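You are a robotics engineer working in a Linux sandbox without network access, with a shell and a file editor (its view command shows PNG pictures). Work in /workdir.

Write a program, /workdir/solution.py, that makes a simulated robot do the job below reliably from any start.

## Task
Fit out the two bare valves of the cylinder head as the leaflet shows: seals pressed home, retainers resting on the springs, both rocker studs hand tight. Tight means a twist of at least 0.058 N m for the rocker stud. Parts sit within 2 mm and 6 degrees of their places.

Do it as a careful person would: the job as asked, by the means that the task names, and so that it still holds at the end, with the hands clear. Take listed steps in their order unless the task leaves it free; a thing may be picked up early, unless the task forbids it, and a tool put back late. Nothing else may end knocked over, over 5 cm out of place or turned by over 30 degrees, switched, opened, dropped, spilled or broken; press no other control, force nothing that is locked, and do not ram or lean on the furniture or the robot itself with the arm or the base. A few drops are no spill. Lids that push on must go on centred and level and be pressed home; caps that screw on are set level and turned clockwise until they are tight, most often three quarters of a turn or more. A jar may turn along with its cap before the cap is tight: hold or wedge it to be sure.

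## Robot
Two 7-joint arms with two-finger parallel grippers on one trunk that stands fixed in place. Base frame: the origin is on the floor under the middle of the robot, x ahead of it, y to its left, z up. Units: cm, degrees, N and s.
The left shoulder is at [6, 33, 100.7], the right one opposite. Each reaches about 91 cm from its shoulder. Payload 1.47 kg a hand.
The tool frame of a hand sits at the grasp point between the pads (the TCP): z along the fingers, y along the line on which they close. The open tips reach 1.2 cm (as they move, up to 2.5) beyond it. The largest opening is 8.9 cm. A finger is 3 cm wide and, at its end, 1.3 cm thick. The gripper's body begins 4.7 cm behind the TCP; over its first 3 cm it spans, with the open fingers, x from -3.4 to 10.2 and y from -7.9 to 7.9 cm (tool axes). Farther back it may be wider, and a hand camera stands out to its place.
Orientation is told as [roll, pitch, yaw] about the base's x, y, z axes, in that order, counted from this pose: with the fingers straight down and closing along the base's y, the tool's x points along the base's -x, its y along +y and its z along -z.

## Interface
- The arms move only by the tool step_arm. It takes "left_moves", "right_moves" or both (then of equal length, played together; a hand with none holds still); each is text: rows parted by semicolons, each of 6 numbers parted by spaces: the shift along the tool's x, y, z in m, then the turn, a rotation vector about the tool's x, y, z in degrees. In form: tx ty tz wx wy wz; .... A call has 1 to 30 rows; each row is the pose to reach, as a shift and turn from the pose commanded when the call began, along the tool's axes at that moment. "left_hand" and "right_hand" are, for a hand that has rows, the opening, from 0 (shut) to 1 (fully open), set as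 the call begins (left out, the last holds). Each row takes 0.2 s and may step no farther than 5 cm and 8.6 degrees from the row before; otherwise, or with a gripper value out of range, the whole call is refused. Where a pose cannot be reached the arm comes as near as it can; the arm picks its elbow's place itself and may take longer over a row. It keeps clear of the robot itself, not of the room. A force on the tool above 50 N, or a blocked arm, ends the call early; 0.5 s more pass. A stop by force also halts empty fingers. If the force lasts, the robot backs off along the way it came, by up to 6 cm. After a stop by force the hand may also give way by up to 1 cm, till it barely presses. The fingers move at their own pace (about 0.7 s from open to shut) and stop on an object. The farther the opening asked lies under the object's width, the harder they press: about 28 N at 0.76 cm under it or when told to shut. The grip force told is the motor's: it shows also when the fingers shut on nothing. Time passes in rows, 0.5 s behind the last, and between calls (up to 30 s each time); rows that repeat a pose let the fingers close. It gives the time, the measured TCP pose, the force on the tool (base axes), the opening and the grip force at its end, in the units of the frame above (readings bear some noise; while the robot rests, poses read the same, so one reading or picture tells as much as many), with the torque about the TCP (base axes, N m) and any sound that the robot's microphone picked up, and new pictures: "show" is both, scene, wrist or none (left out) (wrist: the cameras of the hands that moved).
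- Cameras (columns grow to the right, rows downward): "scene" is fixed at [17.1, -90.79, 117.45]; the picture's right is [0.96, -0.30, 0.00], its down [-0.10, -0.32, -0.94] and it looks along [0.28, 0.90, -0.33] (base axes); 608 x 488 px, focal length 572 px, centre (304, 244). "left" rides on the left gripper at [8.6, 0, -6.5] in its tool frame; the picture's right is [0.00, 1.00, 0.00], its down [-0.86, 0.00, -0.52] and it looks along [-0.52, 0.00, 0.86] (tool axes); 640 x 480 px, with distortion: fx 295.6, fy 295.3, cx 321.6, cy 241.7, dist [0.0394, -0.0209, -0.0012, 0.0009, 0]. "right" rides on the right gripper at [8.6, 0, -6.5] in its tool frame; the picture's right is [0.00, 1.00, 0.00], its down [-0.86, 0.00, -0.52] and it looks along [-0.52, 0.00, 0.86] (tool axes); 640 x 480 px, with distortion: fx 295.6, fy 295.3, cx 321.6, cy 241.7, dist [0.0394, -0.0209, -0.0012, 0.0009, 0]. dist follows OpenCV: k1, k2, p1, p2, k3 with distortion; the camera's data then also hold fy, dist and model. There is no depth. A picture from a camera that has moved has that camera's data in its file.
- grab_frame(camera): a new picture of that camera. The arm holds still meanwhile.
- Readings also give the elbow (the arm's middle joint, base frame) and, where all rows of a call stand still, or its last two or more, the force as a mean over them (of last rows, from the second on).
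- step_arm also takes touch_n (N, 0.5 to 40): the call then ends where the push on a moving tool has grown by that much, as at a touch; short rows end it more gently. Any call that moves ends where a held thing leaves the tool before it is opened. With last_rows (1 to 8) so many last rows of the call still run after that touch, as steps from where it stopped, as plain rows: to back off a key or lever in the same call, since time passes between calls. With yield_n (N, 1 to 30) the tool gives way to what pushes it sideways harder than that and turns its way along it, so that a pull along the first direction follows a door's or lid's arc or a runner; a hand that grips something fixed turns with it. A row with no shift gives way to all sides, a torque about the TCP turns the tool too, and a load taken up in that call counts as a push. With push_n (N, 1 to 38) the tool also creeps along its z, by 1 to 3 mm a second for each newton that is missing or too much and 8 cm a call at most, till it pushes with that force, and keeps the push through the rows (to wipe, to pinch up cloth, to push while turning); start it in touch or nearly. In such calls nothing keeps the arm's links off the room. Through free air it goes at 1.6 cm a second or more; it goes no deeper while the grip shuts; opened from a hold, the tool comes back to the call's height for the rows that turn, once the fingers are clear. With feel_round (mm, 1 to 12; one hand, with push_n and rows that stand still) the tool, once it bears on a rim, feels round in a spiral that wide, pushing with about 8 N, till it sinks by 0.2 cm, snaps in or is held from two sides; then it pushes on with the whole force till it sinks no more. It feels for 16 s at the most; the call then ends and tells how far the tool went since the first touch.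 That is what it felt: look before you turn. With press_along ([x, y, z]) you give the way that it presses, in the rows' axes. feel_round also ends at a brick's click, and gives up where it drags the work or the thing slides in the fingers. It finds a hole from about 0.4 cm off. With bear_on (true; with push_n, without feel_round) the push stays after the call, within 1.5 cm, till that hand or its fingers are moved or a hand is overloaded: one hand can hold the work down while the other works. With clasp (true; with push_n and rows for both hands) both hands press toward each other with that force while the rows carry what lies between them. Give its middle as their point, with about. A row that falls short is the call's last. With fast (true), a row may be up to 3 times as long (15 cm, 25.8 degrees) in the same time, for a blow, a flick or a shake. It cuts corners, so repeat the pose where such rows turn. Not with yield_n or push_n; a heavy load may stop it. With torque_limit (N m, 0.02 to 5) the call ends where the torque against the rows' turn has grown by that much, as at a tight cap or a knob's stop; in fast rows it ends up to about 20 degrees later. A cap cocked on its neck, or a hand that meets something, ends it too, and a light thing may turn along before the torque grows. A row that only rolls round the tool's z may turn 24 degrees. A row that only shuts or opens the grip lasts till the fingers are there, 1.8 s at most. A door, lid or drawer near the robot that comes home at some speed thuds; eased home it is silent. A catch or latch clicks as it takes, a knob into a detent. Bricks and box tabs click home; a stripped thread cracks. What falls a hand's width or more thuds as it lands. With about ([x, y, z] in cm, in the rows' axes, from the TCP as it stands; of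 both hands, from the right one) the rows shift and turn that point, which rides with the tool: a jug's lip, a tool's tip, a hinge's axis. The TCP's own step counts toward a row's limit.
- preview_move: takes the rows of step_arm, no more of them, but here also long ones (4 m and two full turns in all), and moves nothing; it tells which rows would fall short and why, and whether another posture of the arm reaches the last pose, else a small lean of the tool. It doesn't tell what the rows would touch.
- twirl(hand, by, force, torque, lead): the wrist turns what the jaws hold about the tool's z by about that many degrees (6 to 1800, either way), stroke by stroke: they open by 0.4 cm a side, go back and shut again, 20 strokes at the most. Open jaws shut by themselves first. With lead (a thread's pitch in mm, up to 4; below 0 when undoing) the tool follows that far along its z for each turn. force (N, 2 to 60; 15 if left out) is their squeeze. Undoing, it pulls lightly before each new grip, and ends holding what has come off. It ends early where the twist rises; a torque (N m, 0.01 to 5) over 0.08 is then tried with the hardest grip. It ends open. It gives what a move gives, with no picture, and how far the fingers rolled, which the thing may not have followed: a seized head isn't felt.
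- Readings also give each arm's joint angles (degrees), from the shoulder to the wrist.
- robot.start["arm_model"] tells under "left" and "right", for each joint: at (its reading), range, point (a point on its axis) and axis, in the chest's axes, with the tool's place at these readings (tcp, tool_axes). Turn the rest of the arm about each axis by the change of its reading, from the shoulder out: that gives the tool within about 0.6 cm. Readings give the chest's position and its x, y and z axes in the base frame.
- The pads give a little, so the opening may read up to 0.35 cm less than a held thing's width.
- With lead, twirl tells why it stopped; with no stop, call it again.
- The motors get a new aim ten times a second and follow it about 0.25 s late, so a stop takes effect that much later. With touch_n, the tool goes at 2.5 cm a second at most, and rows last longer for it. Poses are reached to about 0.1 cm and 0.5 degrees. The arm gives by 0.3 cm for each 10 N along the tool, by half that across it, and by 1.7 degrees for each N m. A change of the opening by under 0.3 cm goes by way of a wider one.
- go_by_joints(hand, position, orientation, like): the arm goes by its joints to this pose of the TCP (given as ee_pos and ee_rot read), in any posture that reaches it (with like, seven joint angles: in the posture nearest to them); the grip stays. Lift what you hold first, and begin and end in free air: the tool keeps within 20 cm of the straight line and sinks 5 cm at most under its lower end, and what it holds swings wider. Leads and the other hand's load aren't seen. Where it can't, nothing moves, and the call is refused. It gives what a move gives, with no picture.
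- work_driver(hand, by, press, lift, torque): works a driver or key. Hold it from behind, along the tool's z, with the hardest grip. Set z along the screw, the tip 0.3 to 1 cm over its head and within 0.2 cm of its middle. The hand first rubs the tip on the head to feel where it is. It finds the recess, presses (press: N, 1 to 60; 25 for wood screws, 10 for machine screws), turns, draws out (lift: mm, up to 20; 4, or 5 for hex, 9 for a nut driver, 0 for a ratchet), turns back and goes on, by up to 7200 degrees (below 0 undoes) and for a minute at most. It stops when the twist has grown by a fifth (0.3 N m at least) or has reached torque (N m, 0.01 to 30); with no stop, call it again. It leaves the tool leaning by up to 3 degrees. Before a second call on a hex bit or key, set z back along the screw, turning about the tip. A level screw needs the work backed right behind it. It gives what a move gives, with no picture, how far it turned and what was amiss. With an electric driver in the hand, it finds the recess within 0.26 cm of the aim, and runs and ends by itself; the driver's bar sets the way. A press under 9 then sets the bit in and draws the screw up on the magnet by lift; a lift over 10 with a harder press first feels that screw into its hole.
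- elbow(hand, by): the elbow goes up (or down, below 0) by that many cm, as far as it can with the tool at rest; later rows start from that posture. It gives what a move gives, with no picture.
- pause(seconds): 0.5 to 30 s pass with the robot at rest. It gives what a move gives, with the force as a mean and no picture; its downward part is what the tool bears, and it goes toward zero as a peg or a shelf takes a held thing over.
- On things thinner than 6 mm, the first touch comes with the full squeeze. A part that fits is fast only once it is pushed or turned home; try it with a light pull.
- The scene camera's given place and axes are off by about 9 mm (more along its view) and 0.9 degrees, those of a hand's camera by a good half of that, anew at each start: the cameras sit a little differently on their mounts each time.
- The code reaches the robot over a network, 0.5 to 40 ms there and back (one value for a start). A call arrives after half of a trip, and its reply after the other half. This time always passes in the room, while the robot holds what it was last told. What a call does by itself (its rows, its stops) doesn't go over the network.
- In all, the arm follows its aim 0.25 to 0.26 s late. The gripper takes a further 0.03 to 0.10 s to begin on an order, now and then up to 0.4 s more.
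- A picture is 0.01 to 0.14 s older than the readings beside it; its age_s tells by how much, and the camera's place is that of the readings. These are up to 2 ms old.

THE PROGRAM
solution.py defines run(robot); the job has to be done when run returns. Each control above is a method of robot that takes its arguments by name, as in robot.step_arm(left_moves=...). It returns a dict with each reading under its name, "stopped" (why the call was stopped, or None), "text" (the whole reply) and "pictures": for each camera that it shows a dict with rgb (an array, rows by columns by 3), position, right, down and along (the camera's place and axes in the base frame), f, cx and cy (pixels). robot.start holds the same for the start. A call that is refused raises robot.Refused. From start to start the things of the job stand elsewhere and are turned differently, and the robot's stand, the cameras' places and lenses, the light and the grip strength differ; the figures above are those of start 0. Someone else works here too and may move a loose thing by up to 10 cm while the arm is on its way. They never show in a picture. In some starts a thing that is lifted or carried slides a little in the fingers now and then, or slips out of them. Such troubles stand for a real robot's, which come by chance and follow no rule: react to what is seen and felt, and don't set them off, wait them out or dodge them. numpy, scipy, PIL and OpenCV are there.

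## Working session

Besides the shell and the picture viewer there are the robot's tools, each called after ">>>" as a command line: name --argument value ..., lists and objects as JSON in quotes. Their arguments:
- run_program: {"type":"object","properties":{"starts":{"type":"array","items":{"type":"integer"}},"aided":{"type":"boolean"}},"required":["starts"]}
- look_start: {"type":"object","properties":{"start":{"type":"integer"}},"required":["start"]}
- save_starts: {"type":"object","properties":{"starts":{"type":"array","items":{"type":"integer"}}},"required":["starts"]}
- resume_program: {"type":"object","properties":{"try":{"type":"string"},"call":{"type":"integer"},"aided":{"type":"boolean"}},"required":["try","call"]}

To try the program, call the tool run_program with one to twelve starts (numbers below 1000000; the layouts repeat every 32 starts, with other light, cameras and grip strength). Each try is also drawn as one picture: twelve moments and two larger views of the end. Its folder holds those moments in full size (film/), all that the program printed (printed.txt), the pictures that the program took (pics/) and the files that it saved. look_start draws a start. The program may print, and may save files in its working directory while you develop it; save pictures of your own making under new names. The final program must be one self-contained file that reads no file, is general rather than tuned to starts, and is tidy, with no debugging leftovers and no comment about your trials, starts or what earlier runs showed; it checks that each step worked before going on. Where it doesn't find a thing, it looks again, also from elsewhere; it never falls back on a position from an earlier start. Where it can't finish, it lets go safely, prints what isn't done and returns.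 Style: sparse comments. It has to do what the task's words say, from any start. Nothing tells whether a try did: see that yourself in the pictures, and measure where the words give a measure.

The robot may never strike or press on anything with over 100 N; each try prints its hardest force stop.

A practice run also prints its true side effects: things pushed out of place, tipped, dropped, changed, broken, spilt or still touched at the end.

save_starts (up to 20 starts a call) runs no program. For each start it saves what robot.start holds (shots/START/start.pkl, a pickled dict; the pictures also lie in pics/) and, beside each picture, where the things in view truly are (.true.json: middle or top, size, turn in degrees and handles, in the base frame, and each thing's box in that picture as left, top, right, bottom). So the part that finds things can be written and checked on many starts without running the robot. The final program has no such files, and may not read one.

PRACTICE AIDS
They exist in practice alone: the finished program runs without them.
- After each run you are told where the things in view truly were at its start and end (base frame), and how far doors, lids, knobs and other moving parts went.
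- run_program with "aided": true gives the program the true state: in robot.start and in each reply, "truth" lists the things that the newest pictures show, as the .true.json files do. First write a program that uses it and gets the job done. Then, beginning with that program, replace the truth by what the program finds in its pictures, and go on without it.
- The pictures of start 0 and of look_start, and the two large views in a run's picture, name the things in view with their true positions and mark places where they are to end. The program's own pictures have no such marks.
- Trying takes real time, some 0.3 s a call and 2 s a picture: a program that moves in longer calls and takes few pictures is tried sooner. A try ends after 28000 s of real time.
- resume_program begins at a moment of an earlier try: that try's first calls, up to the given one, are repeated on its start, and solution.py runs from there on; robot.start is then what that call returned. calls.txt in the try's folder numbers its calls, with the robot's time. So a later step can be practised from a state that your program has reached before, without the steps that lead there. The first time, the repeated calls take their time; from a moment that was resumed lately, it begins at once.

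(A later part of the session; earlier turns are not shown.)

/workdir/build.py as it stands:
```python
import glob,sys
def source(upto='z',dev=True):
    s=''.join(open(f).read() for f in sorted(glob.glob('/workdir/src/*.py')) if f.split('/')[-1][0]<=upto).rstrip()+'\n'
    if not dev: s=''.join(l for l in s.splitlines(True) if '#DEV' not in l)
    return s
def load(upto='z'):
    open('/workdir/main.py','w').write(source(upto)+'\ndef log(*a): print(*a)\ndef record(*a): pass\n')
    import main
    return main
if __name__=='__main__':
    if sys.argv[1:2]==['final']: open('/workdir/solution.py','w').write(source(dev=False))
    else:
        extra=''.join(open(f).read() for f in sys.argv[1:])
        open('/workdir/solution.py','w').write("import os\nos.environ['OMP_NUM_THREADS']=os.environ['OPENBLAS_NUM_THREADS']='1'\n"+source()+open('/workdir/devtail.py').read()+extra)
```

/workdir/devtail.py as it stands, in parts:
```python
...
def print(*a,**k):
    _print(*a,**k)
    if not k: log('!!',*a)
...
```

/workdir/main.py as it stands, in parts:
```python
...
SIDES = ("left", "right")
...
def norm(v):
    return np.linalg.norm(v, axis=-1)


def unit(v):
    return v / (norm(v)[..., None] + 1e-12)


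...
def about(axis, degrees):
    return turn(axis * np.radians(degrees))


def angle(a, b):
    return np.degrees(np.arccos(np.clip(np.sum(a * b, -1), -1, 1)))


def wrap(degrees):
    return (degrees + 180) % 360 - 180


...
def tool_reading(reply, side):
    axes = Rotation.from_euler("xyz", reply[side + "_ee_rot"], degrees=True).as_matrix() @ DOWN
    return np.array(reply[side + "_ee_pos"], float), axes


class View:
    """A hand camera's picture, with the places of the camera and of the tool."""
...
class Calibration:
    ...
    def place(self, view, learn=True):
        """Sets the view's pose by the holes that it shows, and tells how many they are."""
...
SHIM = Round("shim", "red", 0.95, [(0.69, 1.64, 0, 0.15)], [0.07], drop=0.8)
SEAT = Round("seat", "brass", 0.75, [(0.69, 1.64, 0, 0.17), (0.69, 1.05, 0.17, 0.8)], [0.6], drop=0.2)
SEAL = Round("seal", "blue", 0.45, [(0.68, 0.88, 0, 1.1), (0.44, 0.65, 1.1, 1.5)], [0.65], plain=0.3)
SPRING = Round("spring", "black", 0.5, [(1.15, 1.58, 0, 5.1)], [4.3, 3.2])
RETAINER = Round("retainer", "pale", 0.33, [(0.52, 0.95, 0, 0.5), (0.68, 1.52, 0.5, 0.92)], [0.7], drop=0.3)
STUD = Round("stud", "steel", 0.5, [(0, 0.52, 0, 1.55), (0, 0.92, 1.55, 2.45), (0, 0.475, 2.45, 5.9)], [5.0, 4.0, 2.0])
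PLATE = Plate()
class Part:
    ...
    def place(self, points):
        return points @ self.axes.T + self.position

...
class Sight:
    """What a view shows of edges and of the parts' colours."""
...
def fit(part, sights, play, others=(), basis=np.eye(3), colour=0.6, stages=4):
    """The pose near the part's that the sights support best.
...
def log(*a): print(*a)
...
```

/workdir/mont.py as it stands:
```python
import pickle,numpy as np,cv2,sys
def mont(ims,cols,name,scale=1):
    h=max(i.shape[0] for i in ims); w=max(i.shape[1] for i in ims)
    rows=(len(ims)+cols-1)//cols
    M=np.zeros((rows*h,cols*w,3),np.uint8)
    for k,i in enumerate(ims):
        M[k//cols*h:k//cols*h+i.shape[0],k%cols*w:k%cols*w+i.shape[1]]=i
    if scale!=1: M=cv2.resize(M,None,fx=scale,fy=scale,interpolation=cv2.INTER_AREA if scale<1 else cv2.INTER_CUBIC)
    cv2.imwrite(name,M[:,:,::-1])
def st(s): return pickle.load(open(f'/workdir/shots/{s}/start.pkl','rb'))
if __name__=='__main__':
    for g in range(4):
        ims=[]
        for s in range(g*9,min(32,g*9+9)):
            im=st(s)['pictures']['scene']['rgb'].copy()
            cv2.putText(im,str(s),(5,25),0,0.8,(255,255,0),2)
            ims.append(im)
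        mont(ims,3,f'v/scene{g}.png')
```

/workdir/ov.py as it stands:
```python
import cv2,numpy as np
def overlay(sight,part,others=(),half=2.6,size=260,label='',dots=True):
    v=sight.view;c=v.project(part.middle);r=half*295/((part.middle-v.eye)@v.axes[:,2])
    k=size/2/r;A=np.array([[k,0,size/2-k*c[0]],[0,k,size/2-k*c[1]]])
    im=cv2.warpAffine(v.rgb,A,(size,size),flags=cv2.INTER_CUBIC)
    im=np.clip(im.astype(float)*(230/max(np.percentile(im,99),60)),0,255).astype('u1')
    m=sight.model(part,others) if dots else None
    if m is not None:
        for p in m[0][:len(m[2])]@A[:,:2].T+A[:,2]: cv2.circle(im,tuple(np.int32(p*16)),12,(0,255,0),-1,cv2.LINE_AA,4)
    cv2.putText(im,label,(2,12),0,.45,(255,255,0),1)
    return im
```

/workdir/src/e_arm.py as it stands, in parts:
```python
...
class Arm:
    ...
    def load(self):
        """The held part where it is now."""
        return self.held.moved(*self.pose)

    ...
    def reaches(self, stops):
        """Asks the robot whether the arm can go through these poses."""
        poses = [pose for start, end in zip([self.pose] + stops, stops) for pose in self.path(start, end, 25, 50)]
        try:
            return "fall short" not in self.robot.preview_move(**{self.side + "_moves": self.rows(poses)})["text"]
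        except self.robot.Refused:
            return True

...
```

```bash
cd /workdir && cat runs/014_start1/dev.txt | cut -c1-170
```

```text
  0    0 head [12.1 51.5  5.4 82.   0. ] [13, 5]
 14   35 survey [3, 3, 15, 15, 3, 1, 1, 2, 12, 15, 2, 3] [50.5   6.   84.06] shim1.36 seal1.07 seal1.01 seat1.23 seat1.06 late1.00 ring0.91 ring0.87 stud0.81 stud0.76 ine
 15   35 plan == shim [-17.   25.9  -8.5] right b6 e-0.4/-0.1 c1.5(0.1,0.3,0.8) t5 gap1.3 way2  False
 16   35 plan == shim [-17.   25.9  -8.5] right b6 e-0.5/0.4 c1.6(0.3,0.3,0.7) t5 gap1.3 way2  False
 17   35 plan == shim [-17.   25.9  -8.5] left b-12 e-0.4/0.1 c1.7(0.2,0.6,0.9) t12 gap1.3 way2  True
 18   79 pick shim h1 s1.43 d [ 0.06 -0.01  0.01] at [-16.91  25.9   -8.55] l1.6 ERR [ 0.09 -0.09  0.03] l0
 20   83 pick off [ 0.17 -0.16 -0.05] False
 21   84 grip 3.17/3.28 27.6 [-4.4, 3.7, 4.9]
 24   90 held shim h5 s1.02 d [-0.09 -0.02  0.05] at [-0.02  7.92  5.79] l1.5 ERR [-0.12  0.02 -0.04] l1
 26   93   low [ 0.19 -0.14  1.77]  as was asked; the commanded pose now lies on False [0.7, 1.1, -0.1] 93.1
 27   98   low [0.   0.05 1.02] ank and bears again, or is held from two side False [0.5, -0.7, 0.5] 98.4
 29  100 placed shim h5 s1.35 d [-0.01  0.01 -0.06] at [-0.01  7.96 -0.06] l0.4 ERR [-0.01  0.06 -0.08] l0
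 30  100 plan == guide plate [-16.9 -23.2  -8.3] left b0 e-0.4/0.0 c0.9(0.0,0.6,0.3) t0 gap1.3 way2  True
 31  107 pick guide plate h2 s1.10 d [ 0.03 -0.04  0.01] at [-17.23 -23.21  -8.58] l0.5 ERR [ 0.07 -0.01 -0.18] l0
 33  111 pick off [ 0.08 -0.08 -0.16] False
 34  112 grip 7.01/7.00 28.0 [0.5, -0.4, -0.2]
 37  118 held guide plate h2 s0.77 d [0.01 0.03 0.05] at [4.61 5.37 3.28] l0.4 ERR [ 0.11 -0.02 -0.21] l0
 38  119 held guide plate h3 s0.78 d [-0.02 -0.01  0.  ] at [4.54 5.58 3.5 ] l1.2 ERR [ 0.15 -0.02 -0.12] l1
 40  121   low [0.08 0.   0.65]  as was asked; the commanded pose now lies on False [1.1, -0.3, 0.6] 120.8
 42  123 placed guide plate h5 s0.91 d [-0.38  0.08 -0.01] at [4.22 5.67 2.19] l0.0 ERR [-0.08 -0.03 -0.01] l0
 43  123 plan == seat [-17.   16.6  -8.2] right b0 e0.3/0.0 c1.9(0.9,0.2,0.5) t0 gap1.3 way2  False
 44  123 plan == seat [-17.   16.6  -8.2] left b0 e0.3/0.0 c2.2(0.9,0.8,0.5) t0 gap1.3 way2  False
 45  123 plan == seat [-17.   16.6  -8.2] right b0 e0.3/0.5 c2.1(1.1,0.2,0.5) t0 gap1.3 way2  False
 46  123 plan == seat [-17.   16.6  -8.2] right b0 e0.3/-0.5 c2.3(1.1,0.2,0.7) t0 gap1.3 way2  False
 47  123 plan == seat [-17.   21.1  -8.1] right b0 e0.3/1.0 c2.3(1.3,0.2,0.5) t0 gap1.3 way2  False
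 48  123 plan == seat [-17.   21.1  -8.1] right b0 e0.3/-1.0 c2.3(1.3,0.2,0.5) t0 gap1.3 way2  False
 49  123 plan == seat [-17.   21.1  -8.1] left b0 e0.3/0.5 c2.8(1.1,1.2,0.5) t0 gap1.3 way2  False
 50  123 plan == seat [-17.   21.1  -8.1] left b0 e0.3/-0.5 c2.8(1.1,1.0,0.7) t0 gap1.3 way2  True
 51  141 pick seat h2 s1.33 d [0.01 0.04 0.01] at [-16.96  21.17  -8.54] l1.9 ERR [ 0.03 -0.05  0.06] l0
 53  145 pick off [-0.24 -0.03  0.09] False
 54  146 grip 2.06/2.10 27.7 [3.1, -0.2, -0.1]
 57  150 held seat h5 s1.21 d [-0.01  0.19 -0.12] at [-0.34  8.29  5.9 ] l1.4 ERR [-0.05  0.19 -0.1 ] l2
 58  151 held seat h5 s1.25 d [-0.    0.07 -0.05] at [0.12 8.07 6.  ] l0.9 ERR [ 0.01  0.27 -0.2 ] l2
 59  152 held seat h5 s1.24 d [-0.    0.04 -0.03] at [0.05 8.01 5.93] l0.6 ERR [ 0.05  0.31 -0.27] l3
 61  154   low [0.14 0.07 4.6 ]  as was asked; the commanded pose now lies on False [0.3, 1.0, 0.3] 153.9
 62  164   low [ 0.1  0.2 -0.3] ank and bears again, or is held from two side False [-0.7, -0.2, 0.8] 164.5
 64  166 placed seat h8 s1.24 d [ 0.02 -0.03 -0.1 ] at [0.02 7.94 0.05] l2.2 ERR [ 0.02 -0.07 -0.05] l0
 65  166 plan == seat [-17.   16.6  -8.2] left b0 e0.3/-1.0 c2.5(1.3,0.5,0.6) t0 gap1.3 way2  True
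 66  171 pick seat h2 s1.31 d [0.02 0.02 0.01] at [-16.97  16.59  -8.56] l1.3 ERR [ 0.02 -0.02  0.04] l0
 68  174 pick off [ 0.03 -0.01  0.06] False
 69  176 grip 2.14/2.10 27.7 [-0.1, -0.3, -0.1]
 72  180 held seat h8 s1.08 d [ 0.1   0.24 -0.06] at [-0.06  3.4   5.81] l0.5 ERR [ 0.05  0.1  -0.09] l1
 73  181 held seat h8 s1.14 d [ 0.06  0.1  -0.1 ] at [0.1  3.43 5.87] l2.1 ERR [ 0.1   0.22 -0.23] l1
 74  182 held seat h9 s1.17 d [ 0.04  0.07 -0.08] at [-0.03  3.33  5.83] l1.0 ERR [ 0.16  0.32 -0.27] l2
 76  186   low [0.07 0.21 1.46]  as was asked; the commanded pose now lies on False [0.3, -0.3, 0.6] 186.1
 77  200   low [ 0.15  0.26 -0.21] ank and bears again, or is held from two side False [1.2, -0.4, 0.2] 200.4
 79  202 placed seat h10 s1.20 d [-0.03  0.02 -0.01] at [-0.02  3.25 -0.01] l2.2 ERR [-0.03 -0.06 -0.01] l0
 80  202 plan == stud [-13.1  11.7  -8.2] left b0 e4.5/0.0 c0.3(0.0,0.3,0.0) t0 gap1.3 way2  True
 81  209 pick stud h3 s0.66 d [-0.01 -0.01 -0.  ] at [-13.1   11.66 -11.19] l0.5 ERR [-0.02  0.04  0.06] l0
 83  213 pick off [ 0.18 -0.13  0.11] False
 84  214 grip 0.93/0.95 27.6 [0.5, -0.1, -0.3]
 87  218 held stud h3 s0.71 d [ 0.02  0.03 -0.1 ] at [4.6  7.63 3.23] l1.8 ERR [-0.06  0.1  -0.12] l0
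 88  220 held stud h3 s0.70 d [-0.05  0.04 -0.09] at [4.69 8.13 3.11] l0.4 ERR [-0.02  0.15 -0.24] l2
 89  221 held stud h3 s0.70 d [-0.02  0.04 -0.06] at [4.64 7.94 3.02] l0.7 ERR [-0.07  0.18 -0.33] l2
 90  222   low [-0.01  0.06 -0.31]  as was asked; the commanded pose now lies on False [-1.8, 0.8, -0.7] 222.2
 92  224 placed stud h3 s0.36 d [ 0.02  0.02 -0.03] at [4.66 7.93 2.12] l1.2 ERR [ 0.02 -0.03 -0.03] l0
 93  224 plan == stud [-11.3 -23.2  -8.2] left b0 e4.5/0.0 c1.0(0.0,1.0,0.0) t0 gap1.3 way2  True
 94  228 pick stud h4 s0.53 d [0.06 0.04 0.  ] at [-11.19 -23.2  -11.18] l0.6 ERR [0.08 0.1  0.07] l0
 96  232 pick off [ 0.05 -0.1   0.45] True
 97  233 grip 0.97/0.95 28.1 [-1.8, 0.3, 0.9]
100  238 held stud h3 s0.67 d [ 0.07  0.04 -0.05] at [4.67 3.01 3.22] l1.6 ERR [ 0.11 -0.04 -0.03] l1
101  239 held stud h3 s0.67 d [-0.05  0.07 -0.01] at [4.55 3.5  3.23] l2.3 ERR [ 0.02  0.01 -0.02] l2
102  240 held stud h3 s0.65 d [-0.   -0.01 -0.08] at [4.73 3.15 3.05] l2.5 ERR [ 0.04  0.05 -0.1 ] l1
104  243   low [-0.02  0.01 -0.17]  as was asked; the commanded pose now lies on False [-2.7, 1.2, 2.1] 242.7
106  245 placed stud h4 s0.49 d [ 0.02  0.   -0.06] at [4.67 3.15 2.09] l1.7 ERR [ 0.02  0.02 -0.06] l0
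107  245 plan == seal [-11.5  -7.9 -10.4] right b0 e0.1/-1.0 c3.7(1.0,1.9,0.5) t0 gap1.3 way2  False
108  245 plan == seal [-11.5  -7.9 -10.4] left b0 e0.1/-1.0 c3.8(1.0,1.8,1.0) t0 gap1.3 way2  True
109  268 pick seal h2 s1.10 d [-0.02 -0.05 -0.  ] at [-11.48  -7.94 -11.18] l0.1 ERR [ 0.02 -0.04  0.07] l0
111  272 pick off [-0.22  0.04  0.01] False
112  274 grip 1.77/1.76 28.1 [0.0, 1.0, -0.4]
115  282 held seal h5 s0.82 d [ 0.09  0.   -0.03] at [0.01 7.89 5.9 ] l0.9 ERR [-0.08 -0.02 -0.05] l0
117  284   low [-0.07  0.02  3.  ]  as was asked; the commanded pose now lies on False [-0.9, 1.1, 1.0] 283.9
118  285   low [0.14 0.15 3.07]  as was asked; the commanded pose now lies on False [-0.5, 0.5, 0.1] 285.1
120  287 held seal h5 s0.79 d [-0.1  -0.    0.03] at [-0.21  7.94  5.88] l6.4 ERR [-0.13  0.05 -0.08] l4
121  288 held seal h6 s0.91 d [-0.03  0.01 -0.02] at [-0.1   7.93  5.94] l1.7 ERR [-0.18  0.04 -0.11] l2
123  290   low [-0.14  0.12  2.88]  as was asked; the commanded pose now lies on False [-0.6, -0.2, 0.0] 290.4
124  292   low [-0.12  0.05 -0.4 ]  True [-1.3, 0.7, 5.8] 292.3
126  295 placed seal h6 s0.97 d [-0.01  0.01 -0.12] at [-0.03  7.96  1.01] l1.6 ERR [-0.01 -0.04 -0.04] l0
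127  295 plan == seal [-23.7 -19.8 -10.4] left b0 e0.1/0.5 c2.0(0.8,0.7,0.5) t0 gap1.3 way2  True
128  300 pick seal h0 s1.05 d [-0.05 -0.01 -0.  ] at [-23.73 -19.81 -11.19] l0.2 ERR [-0.03 -0.01  0.06] l0
130  304 pick off [0.18 0.25 0.07] False
131  305 grip 1.76/1.76 28.1 [0.3, 0.1, -1.3]
134  310 held seal h3 s0.87 d [ 0.04  0.03 -0.35] at [0.06 3.33 5.79] l2.0 ERR [0.18 0.05 0.24] l2
135  311 held seal h6 s0.92 d [-0.14 -0.08 -0.17] at [-0.11  3.12  5.75] l0.6 ERR [-0.01  0.02  0.  ] l1
136  312 held seal h5 s0.96 d [-0.12 -0.05 -0.13] at [-0.11  3.25  5.82] l0.9 ERR [-0.1  -0.05 -0.13] l1
138  314   low [0.08 0.06 3.1 ]  as was asked; the commanded pose now lies on False [0.2, 0.0, 1.5] 314.1
139  315   low [ 0.07 -0.1   3.1 ]  as was asked; the commanded pose now lies on False [-1.6, 0.8, 0.5] 315.4
141  317 held seal h5 s1.01 d [-0.01  0.   -0.02] at [-0.04  3.08  5.95] l2.7 ERR [-0.11 -0.01 -0.1 ] l2
142  318 held seal h5 s1.00 d [-0.02 -0.03 -0.03] at [-0.09  3.08  5.8 ] l1.0 ERR [-0.08 -0.12 -0.15] l0
143  319 held seal h6 s0.99 d [-0.02 -0.02 -0.03] at [0.04 3.24 5.92] l0.2 ERR [-0.15 -0.06 -0.23] l2
145  322   low [-0.01 -0.03  2.99]  as was asked; the commanded pose now lies on False [-0.3, -0.1, 0.3] 321.6
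146  323   low [ 0.03 -0.04  2.96]  as was asked; the commanded pose now lies on False [-1.9, -0.5, 1.3] 322.8
148  324 held seal h6 s0.99 d [-0.01 -0.    0.02] at [-0.11  3.15  5.91] l3.1 ERR [-0.08 -0.13 -0.24] l1
149  326 held seal h5 s0.97 d [ 0.   -0.    0.03] at [-0.06  3.11  5.92] l1.8 ERR [-0.14 -0.08 -0.13] l2
151  328   low [-0.15  0.13  3.04]  as was asked; the commanded pose now lies on False [0.1, -0.3, 0.4] 328.1
152  330   low [-0.18 -0.12 -0.29]  True [-0.4, 0.2, 9.2] 330.1
154  333 placed seal h8 s0.97 d [-0.02  0.   -0.11] at [-0.05  3.2   1.02] l3.0 ERR [-0.02  0.02 -0.03] l0
155  333 plan == spring [-9.9 27.7 -8.6] left b0 e3.8/0.0 c0.6(0.0,0.4,0.2) t0 gap1.3 way2  True
156  338 pick spring h2 s0.97 d [-0.01 -0.01 -0.03] at [ -9.86  27.63 -11.22] l0.5 ERR [ 0.02 -0.05  0.03] l0
158  342 pick off [ 0.11  0.02 -0.08] False
159  343 grip 3.23/3.16 27.3 [0.3, -0.9, -0.4]
162  350 held spring h5 s0.90 d [-0.16  0.12 -0.18] at [-0.05  8.29  5.61] l1.0 ERR [-0.12  0.16 -0.15] l1
163  351 held spring h5 s0.93 d [-0.03  0.01 -0.04] at [-0.01  7.97  5.94] l0.2 ERR [-0.22  0.16 -0.21] l2
164  355   low [-0.07  0.13 -0.26]  as was asked; the commanded pose now lies on False [-1.0, 0.0, -0.2] 354.8
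166  357 placed spring h6 s0.81 d [ 0.02  0.09 -0.13] at [-0.04  8.06  0.19] l1.5 ERR [-0.08  0.04 -0.16] l0
167  357 plan == spring [-25.7 -12.5  -8.7] left b0 e3.8/0.0 c0.3(0.0,0.0,0.3) t0 gap1.3 way2  True
168  361 pick spring h2 s1.01 d [ 0.01  0.06 -0.03] at [-25.71 -12.45 -11.24] l0.3 ERR [0.   0.04 0.01] l0
170  365 pick off [0.08 0.01 0.04] False
171  366 grip 3.17/3.16 27.8 [-0.5, -0.1, 0.2]
173  369 !! the spring slipped from the fingers
186  399 survey [1, 1, 10, 11, 1, 1, 1, 2, 10, 12, 3, 2] [50.48  6.01 84.14] ring0.55 iner0.55 iner0.44
187  399 plan == spring [-26.2  -8.9  -9.6] left b-38 e3.6/-0.1 c3.9(0.8,1.8,1.0) t52 gap1.3 way2  False
188  399 plan == spring [-26.2  -8.9  -9.6] left b-45 e3.6/0.0 c3.9(0.9,1.4,1.3) t45 gap1.3 way2  False
189  399 plan == spring [-26.2  -8.9  -9.6] left b-32 e3.3/-0.6 c3.9(0.9,2.0,0.7) t58 gap1.3 way2  False
190  399 plan == spring [-26.2  -8.9  -9.6] left b-32 e3.6/-0.1 c4.0(0.7,2.2,0.8) t58 gap1.3 way2  False
190  399 !! there is no way to take the spring
190  399 !! not done: right spring, left retainer, right retainer, tightening the left stud, tightening the right stud
190  399 end real 752 cpu 276
```

```bash
cd /workdir && cat > lg.py <<'E'
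import pickle,glob
def stream(path):
    with open(path,'rb') as f:
        while True:
            try: yield pickle.load(f)
            except EOFError: return
def calls(run): return list(stream(glob.glob(f'/workdir/runs/{run}')[0]+'/log.pkl'))
def fits(run):
    for d in sorted(glob.glob(f'/workdir/runs/{run}/fits.pkl')):
        for r in stream(d): yield (d.split('/')[-2],)+r
E
python3 - <<'E'
from lg import *
for n,name,kw,o in calls('014_start1'):
    if name=='preview_move' and n in(15,43,44,49,187,188,190): print(n,len(list(kw.values())[0].split(';')),o['text'][:420].replace('\n',' | '))
E
grep -v -e held -e "pick off" -e grip runs/014_start2/dev.txt | cut -c1-150 | tail -52
```

```text
15 11 right hand would fall short: row 4, 5, 6, 7, 8, 9, 10, 11 (row 4: the arm would meet the other arm; short by 15.3 cm and 38.0 degrees; another posture of the arm reaches the last pose)
43 11 right hand would fall short: row 5, 6, 7, 8, 9, 10, 11 (row 5: joint 7 at its end (1 is at the shoulder); short by 7.0 cm and 143.0 degrees; no clear posture reaches the last pose from here)
44 11 left hand would fall short: row 9, 10, 11 (row 9: joint 7 at its end (1 is at the shoulder); short by 1.6 cm and 80.0 degrees; another posture of the arm reaches the last pose)
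49 11 left hand would fall short: row 9, 10, 11 (row 9: joint 7 at its end (1 is at the shoulder); short by 1.6 cm and 69.0 degrees; another posture of the arm reaches the last pose)
187 11 left hand would fall short: row 6, 7, 8, 9, 10, 11 (row 6: the arm would meet the other arm; short by 4.1 cm and 0.0 degrees; no clear posture reaches the last pose from here; it does with the tool turned by [-14.0, 5.0, 0.0] degrees about the base axes)
188 11 left hand would fall short: row 6, 7, 8, 9, 10, 11 (row 6: the arm would meet the other arm; short by 7.6 cm and 0.0 degrees; no clear posture reaches the last pose from here; it does with the tool turned by [-26.0, 15.0, 0.0] degrees about the base axes)
190 11 left hand would fall short: row 7, 8, 9, 10, 11 (row 7: the arm would meet the other arm; short by 9.8 cm and 52.0 degrees; no clear posture reaches the last pose from here; it does with the tool turned by [-13.0, -5.0, -6.0] degrees about the base axes)
 90  201 placed stud h6 s0.43 d [ 0.04 -0.01 -0.11] at [4.66 3.21 2.04] l0.5 ERR [ 0.04  0.01 -0.11] l0
 91  201 plan == seal [-22.4   5.8 -10.4] left b0 e0.1/0.5 c2.0(0.8,0.7,0.5) t0 gap1.3 way2  True
 92  207 pick seal h0 s1.08 d [-0.1  -0.01  0.  ] at [-22.5    5.78 -11.2 ] l0.4 ERR [-0.1  -0.02  0.05] l0
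101  220   low [0.07 0.   2.99]  as was asked; the commanded pose now lies on False [-1.0, 0.0, 0.3] 219.8
102  221   low [ 0.14 -0.05  2.95]  as was asked; the commanded pose now lies on False [-0.7, -0.8, 0.4] 221.1
106  227   low [-0.15  0.01  0.2 ]  as was asked; the commanded pose now lies on False [0.0, 0.3, -0.5] 226.6
107  227   low [-0.01 -0.   -0.27]  True [-3.9, 3.0, 3.9] 227.4
109  230 placed seal h7 s0.99 d [-0.01  0.01 -0.12] at [-0.03  7.98  1.01] l1.9 ERR [-0.01 -0.04 -0.04] l0
110  230 plan == seal [-10.1  15.4 -10.4] left b32 e0.9/-1.0 c4.9(2.0,2.0,0.9) t32 gap1.3 way5  True
111  241 pick seal h2 s1.07 d [-0.    0.01  0.01] at [-10.09  15.41 -11.17] l0.3 ERR [0.01 0.01 0.08] l0
118  254   low [-0.09  0.07 -0.2 ]  as was asked; the commanded pose now lies on True [1.3, -0.8, -2.3] 253.9
119  255   low [-0.08  0.07 -0.2 ]  False [0.5, 1.5, 2.2] 254.6
121  257 placed seal h10 s0.92 d [-0.02  0.01 -0.1 ] at [-0.04  3.22  1.03] l1.8 ERR [-0.02  0.03 -0.02] l0
122  257 plan == spring [-26.4 -13.7  -8.7] left b0 e3.8/0.0 c0.2(0.0,0.0,0.2) t0 gap1.3 way2  True
123  263 pick spring h3 s0.95 d [ 0.    0.04 -0.02] at [-26.39 -13.69 -11.23] l0.1 ERR [0.   0.01 0.02] l0
131  277   low [-0.    0.09 -0.2 ]  as was asked; the commanded pose now lies on False [0.0, 0.3, -1.2] 277.4
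133  279 placed spring h6 s0.81 d [-0.    0.02 -0.16] at [-0.04  8.01  0.16] l1.1 ERR [-0.1   0.08 -0.19] l0
134  279 plan == spring [-11.5   2.2  -8.7] left b6 e3.8/-0.1 c1.1(0.1,0.6,0.4) t6 gap1.3 way2  True
135  282 pick spring h4 s0.35 d [ 0.03 -0.03 -0.02] at [-11.44   2.16 -11.22] l0.9 ERR [ 0.03 -0.02  0.03] l0
135  282 !! the spring is not where it was
148  316 survey [1, 3, 9, 11, 2, 1, 2, 2, 11, 14, 4, 3] [60.48 -4.   84.23] ring0.82 iner0.50 iner0.48
149  316 plan == spring [-11.5   2.2  -8.7] right b6 e3.8/-0.1 c1.1(0.1,0.6,0.3) t6 gap1.3 way2  True
150  324 pick spring h5 s0.32 d [ 0.04 -0.02 -0.02] at [-11.45   2.17 -11.24] l0.7 ERR [ 0.02 -0.02  0.01] l0
150  324 !! the spring is not where it was
163  359 survey [3, 6, 11, 13, 5, 7, 7, 4, 15, 14, 4, 2] [60.48 -3.99 84.22] ring0.83 iner0.53 iner0.46
164  359 plan == spring [-11.5   2.2  -8.7] left b6 e3.8/-0.1 c1.1(0.1,0.6,0.4) t6 gap1.3 way2  True
165  367 pick spring h4 s0.35 d [ 0.02 -0.01 -0.02] at [-11.43   2.17 -11.24] l1.0 ERR [ 0.03 -0.01  0.01] l0
165  367 !! the spring is not where it was
178  403 survey [3, 5, 13, 16, 3, 5, 6, 4, 15, 13, 4, 4] [60.48 -4.   84.22] ring0.80 iner0.48 iner0.41
179  403 plan == spring [-11.5   2.2  -8.7] right b6 e3.8/-0.1 c1.1(0.1,0.6,0.3) t6 gap1.3 way2  True
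180  417 pick spring h5 s0.34 d [ 0.03  0.   -0.01] at [-11.43   2.18 -11.22] l0.8 ERR [ 0.03 -0.01  0.03] l0
180  417 !! the spring is not where it was
193  451 survey [4, 4, 13, 15, 4, 3, 3, 2, 15, 11, 4, 1] [60.47 -4.   84.2 ] ring0.82 iner0.49 iner0.48
194  451 plan == spring [-11.5   2.2  -8.7] left b6 e3.8/-0.1 c1.1(0.1,0.6,0.4) t6 gap1.3 way2  True
195  460 pick spring h4 s0.33 d [ 0.05 -0.01 -0.02] at [-11.41   2.17 -11.23] l0.9 ERR [ 0.05 -0.02  0.02] l0
195  460 !! the spring is not where it was
208  495 survey [1, 3, 9, 11, 1, 1, 3, 4, 12, 11, 2, 2] [60.48 -4.   84.19] ring0.83 iner0.52 iner0.48
209  495 plan == spring [-11.5   2.2  -8.7] right b6 e3.8/-0.1 c1.1(0.1,0.6,0.3) t6 gap1.3 way2  True
210  503 pick spring h5 s0.32 d [ 0.03 -0.   -0.01] at [-11.45   2.19 -11.23] l0.5 ERR [ 0.03 -0.    0.02] l0
210  503 !! the spring is not where it was
223  538 survey [3, 6, 12, 13, 5, 7, 7, 5, 15, 3, 3] [60.48 -4.   84.18] ring0.82 iner0.52 iner0.46
224  538 plan == spring [-11.5   2.2  -8.7] left b6 e3.8/-0.1 c1.1(0.1,0.6,0.4) t6 gap1.3 way2  True
225  546 pick spring h4 s0.35 d [ 0.02 -0.02 -0.01] at [-11.42   2.16 -11.23] l1.2 ERR [ 0.03 -0.02  0.02] l0
225  546 !! the spring is not where it was
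238  578 survey [3, 4, 16, 3, 5, 6, 4, 15, 13, 4, 4] [60.48 -4.   84.19] ring0.83 iner0.44 iner0.41
239  578 plan == spring [-11.5   2.2  -8.6] right b6 e3.8/-0.1 c1.1(0.1,0.6,0.3) t6 gap1.3 way2  True
240  589 pick spring h5 s0.35 d [ 0.04  0.01 -0.02] at [-11.46   2.22 -11.22] l0.4 ERR [0.03 0.02 0.03] l0
240  589 !! the spring is not where it was
253  626 survey [4, 4, 13, 15, 4, 3, 1, 2, 15, 11, 4, 1] [60.48 -4.   84.19] ring0.75 iner0.45 iner0.45
253  626 !! the right spring could not be fitted
253  626 !! not done: right spring, left retainer, right retainer, tightening the left stud, tightening the right stud
253  626 end real 690 cpu 128
```

```bash
cd /workdir && sed -n '/plan == stud/,$p' runs/014_start7/dev.txt | cut -c1-150 | sed 's/as was asked; the commanded pose now lies on/T/'
```

```text
 72  159 plan == stud [-22.1 -11.2  -8.3] left b0 e4.5/0.0 c0.0(0.0,0.0,0.0) t0 gap1.3 way2  True
 73  166 pick stud h4 s0.82 d [-0.06 -0.1  -0.  ] at [-22.19 -11.34 -11.2 ] l0.1 ERR [-0.09 -0.13  0.05] l0
 75  170 pick off [0.28 0.02 0.12] False
 76  171 grip 0.96/0.95 27.8 [0.3, 0.5, -0.3]
 79  176 held stud h4 s0.59 d [-0.12  0.11 -0.11] at [4.68 7.82 3.15] l2.5 ERR [ 0.02 -0.06 -0.1 ] l0
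 80  177 held stud h4 s0.62 d [-0.03  0.08 -0.06] at [4.63 8.14 3.13] l0.3 ERR [-0.08  0.05 -0.22] l3
 81  178 held stud h4 s0.62 d [-0.06  0.08 -0.1 ] at [4.4  8.02 3.14] l1.1 ERR [-0.16  0.16 -0.31] l3
 83  180   low [ 0.09 -0.02  0.05]  T False [0.1, 0.8, 0.0] 180.3
 85  182 placed stud h3 s0.14 d [ 0.03 -0.02 -0.38] at [4.69 8.06 1.77] l2.6 ERR [ 0.93 -4.06  3.92] l96
 86  182 plan == stud [-20.1 -31.6  -8.2] left b0 e4.5/0.0 c0.0(0.0,0.0,0.0) t0 gap1.3 way2  True
 87  186 pick stud h0 s0.80 d [ 0.03 -0.08 -0.01] at [-20.06 -31.64 -11.21] l0.3 ERR [ 0.03 -0.03  0.04] l0
 89  190 pick off [0.1  0.07 0.09] False
 90  191 grip 0.97/0.95 28.0 [0.1, 0.8, 0.4]
 93  197 held stud h3 s0.64 d [-0.08  0.09 -0.02] at [4.4  3.39 3.08] l3.0 ERR [-0.02 -0.04 -0.08] l0
 94  198 held stud h3 s0.64 d [ 0.03  0.02 -0.  ] at [4.47 3.26 3.26] l0.5 ERR [-0.01  0.06 -0.09] l3
 95  199 held stud h3 s0.63 d [ 0.  0. -0.] at [4.5  3.24 3.26] l0.3 ERR [ 0.01  0.05 -0.09] l3
 97  202   low [ 0.06  0.04 -0.19]  T False [-0.7, 0.1, 0.6] 201.5
 99  204 placed stud h5 s0.44 d [ 0.01 -0.01 -0.08] at [4.58 3.24 2.07] l0.8 ERR [ 0.01  0.01 -0.08] l0
100  204 plan == seal [-23.3   6.2 -10.5] left b0 e0.1/0.5 c2.1(0.8,0.8,0.5) t0 gap1.3 way2  True
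101  211 pick seal h0 s1.10 d [-0.03 -0.2   0.01] at [-23.34   5.99 -11.2 ] l0.8 ERR [-0.03 -0.2   0.05] l0
103  214 pick off [ 0.15  0.04 -0.05] False
104  216 grip 1.79/1.76 27.6 [-0.1, 1.5, 0.5]
107  220 held seal h4 s0.95 d [-0.03 -0.02  0.05] at [0.04 7.6  5.95] l1.0 ERR [-0.05  0.09 -0.1 ] l3
108  222 held seal h4 s0.96 d [ 0.    0.01 -0.  ] at [-0.13  8.02  5.98] l1.4 ERR [-0.03  0.   -0.07] l2
109  223 held seal h4 s0.98 d [-0.  0. -0.] at [0.1  7.95 5.88] l0.2 ERR [-0.1   0.04 -0.07] l2
111  225   low [-0.09  0.07  2.92]  T False [-1.4, 0.2, 0.3] 225.1
112  227   low [-0.17 -0.02  0.45]  T False [-3.6, 1.5, 1.8] 227.2
114  229 held seal h4 s0.92 d [-0.05  0.04 -0.01] at [0.16 8.03 5.99] l4.4 ERR [-0.08  0.07 -0.06] l7
115  230 held seal h4 s0.88 d [-0.01  0.01 -0.02] at [-0.08  8.07  5.9 ] l0.4 ERR [-0.09  0.08 -0.15] l2
116  231 held seal h4 s0.88 d [ 0.01 -0.    0.01] at [0.01 7.98 5.94] l0.1 ERR [-0.09  0.08 -0.11] l2
117  233   low [0.05 0.02 3.14]  T False [-1.0, -0.2, 0.9] 232.9
118  234   low [0.11 0.02 3.01]  T False [-0.2, 0.4, 0.0] 234.1
120  236 held seal h4 s0.93 d [ 0.01 -0.01  0.08] at [-0.18  7.95  6.09] l3.9 ERR [-0.13  0.03 -0.07] l3
121  237 held seal h4 s0.93 d [ 0.05 -0.02  0.05] at [0.01 8.01 5.9 ] l0.3 ERR [-0.09  0.01 -0.05] l1
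123  239   low [-0.07  0.02  3.05]  T False [-0.6, 0.4, -0.3] 239.4
124  241   low [-0.06  0.03  3.05]  T False [-1.4, 1.0, 1.4] 240.6
125  241 !! the left seal does not go in
125  241 !! not done: left seal, right seal, left spring, right spring, left retainer, right retainer, tightening the left stud, tightening the right 
125  241 end real 274 cpu 41
```

```bash
cd /workdir && cat > fk.py <<'E'
import build;build.load()
from main import *
from lg import *
import pickle
AM=pickle.load(open('runs/011_start1/arm_model.pkl','rb'))
print({k:(np.round(v,2).tolist() if k!='tool_axes' else '') for k,v in AM['left'].items()})
def fk(m,q):
    p,R=np.array(m['tcp'],float),np.array(m['tool_axes'],float)
    for k in range(6,-1,-1):
        T=about(np.array(m['axis'][k],float),q[k]-m['at'][k]);c=np.array(m['point'][k])
        p=c+T@(p-c);R=T@R
    return p,R
for side in SIDES:
  C=[c for c in calls('014_start1') if c[1]=='step_arm']
  D=[];prev=None
  for n,_,kw,o in C:
    if side+'_moves' not in kw: continue
    p,R=fk(AM[side],o[side+'_joint angles']);e=np.array(o[side+'_ee_pos'])
    d=e-p-np.array(o['chest position'])
    D.append(np.r_[n,d,e,o['chest position']])
  D=np.array(D)
  dd=np.diff(D,axis=0);short=norm(dd[:,4:7])<7
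  print(side,len(D),'resid mean',D[:,1:4].mean(0).round(2),'std',D[:,1:4].std(0).round(3),'short diff std/√2',(dd[short,1:4].std(0)/2**.5).round(3),'chest',D[:,7:].std(0).round(3))
  # idle arm
  other=[o for n,_,kw,o in C if side+'_moves' not in kw][20:26]
  for o in other: print(o[side+'_ee_pos'],o[side+'_joint angles'])
E
python3 fk.py
```

```text
Traceback (most recent call last):
  File "/workdir/fk.py", line 6, in <module>
    print({k:(np.round(v,2).tolist() if k!='tool_axes' else '') for k,v in AM['left'].items()})
              ~~~~~~~~^^^^^
numpy._core._exceptions._UFuncOutputCastingError: Cannot cast ufunc 'multiply' output from dtype('float64') to dtype('bool') with casting rule 'same_kind'
```

```bash
cd /workdir && sed -i "s/^print({k:(np.round.*/print(AM['left'])/" fk.py && python3 fk.py
```

```text
{'at': [-58.44, -21.12, 18.38, 104.56, 6.54, 95.53, 139.4], 'range': [[-175.0, 175.0], [-116.0, 118.0], [-175.0, 175.0], [-3.0, 181.0], [-175.0, 175.0], [-95.0, 178.0], [-175.0, 175.0]], 'point': [[6.0, 33.0, 0.0], [6.0, 33.0, 0.0], [0.47, 24.01, 27.33], [4.32, 27.1, 29.13], [30.22, 48.12, 40.09], [30.22, 48.12, 40.09], [35.99, 53.07, 30.39]], 'axis': [[0.0, 0.0, -1.0], [-0.8521, 0.5234, 0.0], [0.1886, 0.307, -0.9328], [-0.6547, 0.7473, 0.1136], [-0.7559, -0.6476, -0.0964], [-0.6506, 0.7594, 0.0002], [0.0002, -0.0001, 1.0]], 'slides': [False, False, False, False, False, False, False], 'tcp': [35.99, 53.07, 15.41], 'tool_axes': [[-1.0, 0.0002, 0.0002], [0.0002, 1.0, 0.0001], [-0.0002, 0.0001, -1.0]]}
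left 153 resid mean [-0.01 -0.06 -0.02] std [0.06  0.065 0.065] short diff std/√2 [0.055 0.062 0.055] chest [0.004 0.004 0.   ]
right 13 resid mean [-0.04 -0.06 -0.06] std [0.07 0.05 0.06] short diff std/√2 [nan nan nan] chest [0.003 0.003 0.   ]
[30.2, -50.01, 110.7] [-26.2, -34.9, -5.8, 125.0, -3.7, 90.0, 124.2]
[30.2, -50.01, 110.71] [-26.2, -34.9, -5.8, 125.0, -3.7, 90.0, 124.2]
[30.2, -50.01, 110.7] [-26.2, -34.9, -5.8, 125.0, -3.7, 90.0, 124.2]
[30.2, -50.01, 110.71] [-26.2, -34.9, -5.8, 125.0, -3.7, 90.0, 124.2]
[30.21, -50.0, 110.71] [-26.2, -34.9, -5.8, 125.0, -3.7, 90.0, 124.2]
[30.19, -50.01, 110.71] [-26.2, -34.9, -5.8, 125.0, -3.7, 90.0, 124.2]
numpy/_core/_methods.py:222: RuntimeWarning: Degrees of freedom <= 0 for slice
  ret = _var(a, axis=axis, dtype=dtype, out=out, ddof=ddof,
numpy/_core/_methods.py:180: RuntimeWarning: invalid value encountered in divide
  arrmean = um.true_divide(arrmean, div, out=arrmean,
numpy/_core/_methods.py:211: RuntimeWarning: invalid value encountered in divide
  ret = um.true_divide(
```

```bash
cd /workdir && cat > fk.py <<'E'
import build;build.load()
from main import *
from lg import *
import pickle,sys
def model(s):
    return pickle.load(open(f'shots/{s}/start.pkl','rb')).get('arm_model')
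print(model(2) is not None)
AM=pickle.load(open('runs/011_start1/arm_model.pkl','rb'))
def fk(m,q):
    p,R=np.array(m['tcp'],float),np.array(m['tool_axes'],float).T
    for k in range(6,-1,-1):
        T=about(np.array(m['axis'][k],float),q[k]-m['at'][k]);c=np.array(m['point'][k])
        p=c+T@(p-c);R=T@R
    return p,R
rows=[];J=[]
for run in('014_start1','014_start2','014_start7'):
 for side in SIDES:
  prev=None;res=[]
  for n,name,kw,o in calls(run):
    if name!='step_arm' or side+'_moves' not in kw: continue
    q=o[side+'_joint angles']
    p,R=fk(AM[side],q);ca=np.array(o['chest axes']).T;p=ca@p+o['chest position'];R=ca@R
    e,Re=tool_reading(o,side);res.append(np.r_[e-p,Rotation.from_matrix(Re@R.T).as_rotvec(degrees=True)])
    if prev and not o['stopped'] and not prev[3] and 'push_n' not in kw:
        r=np.array(kw[side+'_moves'].split(';')[-1].split(),float);c=prev[2]@r[:3]*100
        rows.append(np.r_[norm(c),norm(r[3:]),'touch_n' in kw,p-prev[0]-c,e-prev[1]-c,prev[4]])
    prev=p,e,Re,o['stopped'],(norm(c) if prev and not o['stopped'] and not prev[3] and 'push_n' not in kw else -1)
    s=1 if side=='left' else -1
    way=e-24.7*Re[:,2]-np.array([6,33*s,100.7]);out=np.degrees(np.arctan2(way[1],way[0]))+180
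    yaw=np.degrees(np.arctan2(-Re[1,0]-Re[0,1],Re[1,1]-Re[0,0]))
    J.append((s,wrap(yaw-out),s*q[6],angle(Re[:,2],-Z),*q,*e))
  res=np.array(res);print(run,side,len(res),res.mean(0).round(2),res.std(0).round(3))
rows=np.array(rows)
for name,m in dict(still=rows[:,0]<.01,tiny=(rows[:,0]>.01)&(rows[:,0]<.7),short=(rows[:,0]>.7)&(rows[:,0]<1.6),mid=(rows[:,0]>1.6)&(rows[:,0]<7)&(rows[:,2]==0),midtouch=(rows[:,0]>1.6)&(rows[:,0]<7)&(rows[:,2]==1),long=rows[:,0]>7).items():
    r=rows[m];print(name,m.sum(),'fk-cmd',r[:,3:6].std(0).round(3),'ee-cmd',r[:,6:9].std(0).round(3),'fk-ee',(r[:,3:6]-r[:,6:9]).std(0).round(3))
J=np.array(J);d=J[:,2]-J[:,1];print('j7-twist',np.percentile(d,[0,5,25,50,75,95,100]).round())
np.set_printoptions(linewidth=150,suppress=True)
for k in np.argsort(-np.abs(d))[:60:4]: print(J[k].round())
E
python3 fk.py
```

```text
False
014_start1 left 153 [-0.01 -0.06 -0.02 -0.01 -0.03 -0.  ] [0.06  0.065 0.065 0.07  0.077 0.079]
014_start1 right 13 [-0.04 -0.06 -0.06  0.03  0.03  0.01] [0.07  0.05  0.06  0.078 0.056 0.067]
014_start2 left 172 [ 0.01  0.02 -0.04 -0.01 -0.02 -0.01] [0.068 0.075 0.074 0.071 0.07  0.084]
014_start2 right 63 [ 0.01  0.02 -0.06  0.01  0.03  0.  ] [0.069 0.065 0.063 0.067 0.083 0.066]
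014_start7 left 111 [ 0.11  0.07 -0.    0.01 -0.01 -0.  ] [0.061 0.069 0.068 0.075 0.078 0.083]
014_start7 right 7 [ 0.1   0.06 -0.03 -0.04  0.05 -0.01] [0.046 0.057 0.099 0.068 0.075 0.098]
still 29 fk-cmd [0.067 0.052 0.076] ee-cmd [0.058 0.044 0.075] fk-ee [0.058 0.05  0.052]
tiny 69 fk-cmd [0.07  0.082 0.069] ee-cmd [0.104 0.098 0.083] fk-ee [0.078 0.085 0.088]
short 22 fk-cmd [0.088 0.097 0.068] ee-cmd [0.122 0.103 0.095] fk-ee [0.103 0.09  0.093]
mid 63 fk-cmd [0.121 0.122 0.146] ee-cmd [0.118 0.145 0.159] fk-ee [0.093 0.101 0.105]
midtouch 27 fk-cmd [0.112 0.15  0.133] ee-cmd [0.13  0.132 0.188] fk-ee [0.089 0.102 0.101]
long 223 fk-cmd [0.397 0.221 0.205] ee-cmd [0.406 0.242 0.222] fk-ee [0.093 0.1   0.101]
j7-twist [-57. -23.  -7.   4.   8.  29.  74.]
[  1.  48. 122.  32.  56.  23. -31. 133. -84.   8. 122.  50.  11.  76.]
[  1.  54. 119.  32.  60.  12. -28. 142. -79.  16. 119.  45.  10.  79.]
[  1. -74. -17.  12. 114. -93. -66. 137. -70.  96. -17.  41.  18.  91.]
[  1. -44.   3.  12. 153. -76. -73. 116. -70.  86.   3.  38.  -5.  94.]
[ -1.  33.  74.  35.  -8.  -8.  33. 142.  58.  21. -74.  50. -11.  92.]
[  -1.   56.   17.    0. -142.   55.  141.  122.  -32.  104.  -17.   30.  -50.  111.]
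[  1. 122. 157.  12. 113. -43. -70. 132. -47.  82. 157.  39.  17.  92.]
[ -1.  40.  73.  35.   7.  -7.  10. 139.  49.  25. -73.  52. -16.  94.]
[  1. 102.  72.  35. -38. -56.  79. 138.  23.  56.  72.  39.  12.  93.]
[  -1. -140. -111.   12.  -44.  -39.   85.  129.   33.   67.  111.   34.   -5.   88.]
[  1. 142. 114.  12. -14. -41.  60. 145.  26.  69. 114.  28.  11.  91.]
[  -1. -114.  -87.   12.  -34.  -43.   55.  155.   26.   59.   87.   34.  -26.   88.]
[ -1.  23.  49.  35.  27. -11.   7. 143.  37.  17. -49.  47.  -6.  96.]
[  -1. -100. -125.   35.    9.   23.   46.  106.  -52.   77.  125.   49.   -3.   93.]
[  1.  26.  50.   0.  26.  35.  41. 118. -36.  40.  50.  27. -13.  76.]
```

```bash
cd /workdir && cat > fa.py <<'E'
import build;build.load()
from main import *
from lg import *
from ov import overlay
from mont import mont
import sys
np.set_printoptions(linewidth=150,suppress=True)
SHP={s.name:s for s in(SHIM,PLATE,SEAT,STUD,SEAL,SPRING,RETAINER)}
def P(f): return Part(SHP[f[0]],f[1],f[2])
def recs(run,tags,names=None):
    for d,n,tag,v,prior,others,seen,t in fits(run):
        if tag in tags and (not names or prior[0] in names):
            view=View.__new__(View);view.__dict__=v
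            yield d,n,tag,view,P(prior),[P(o) for o in others],P(seen),t
def centre(p): return p.middle if p.shape.round else p.place(np.array([1.1,0,.6]))
if __name__=='__main__':
    E={};ims=[];last=None
    for d,n,tag,view,prior,others,seen,t in recs(sys.argv[1],['held']):
        if t is None: continue
        s=Sight(view);p=Part(prior.shape,prior.position+t[0]-centre(prior),prior.axes)
        f=fit(p,[s],(.3,.2,.3,2,3,1),others,view.tool[1])
        e=(centre(f)-t[0])@view.axes
        ray=unit((t[0]-view.eye)@view.axes);E.setdefault(p.shape.name,[]).append(np.r_[(centre(f)-t[0])@view.tool[1],e@ray,f.score,f.lean-t[1]])
        if (d,p.shape.name)!=last: ims.append(overlay(s,f,others,half=max(2.2,p.shape.radius+.5,p.shape.height*.6),label='%s %d'%(d[-2:],n)))
        last=d,p.shape.name
    for k,e in E.items(): print(k,len(e),np.mean(e,0).round(2),np.std(e,0).round(2))
    mont(ims[:18],6,'v/a.png',1)
E
python3 fa.py '014*'
```

```text
shim 6 [-0.06  0.02  0.06  0.09  1.13 -0.19] [0.04 0.04 0.03 0.03 0.05 0.63]
guide plate 4 [-0.06  0.02  0.06  0.08  0.69  0.19] [0.05 0.03 0.08 0.07 0.1  0.4 ]
seat 15 [-0.29  0.02  0.25  0.38  1.15  0.64] [0.1  0.04 0.09 0.13 0.06 1.54]
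stud 15 [-0.15 -0.01  0.25  0.29  0.66  0.33] [0.07 0.04 0.12 0.13 0.03 2.13]
seal 24 [-0.1  -0.    0.09  0.14  0.95 -0.13] [0.05 0.03 0.06 0.07 0.06 1.35]
spring 4 [-0.24 -0.04  0.18  0.29  0.92 -0.43] [0.02 0.03 0.02 0.02 0.01 1.04]
```

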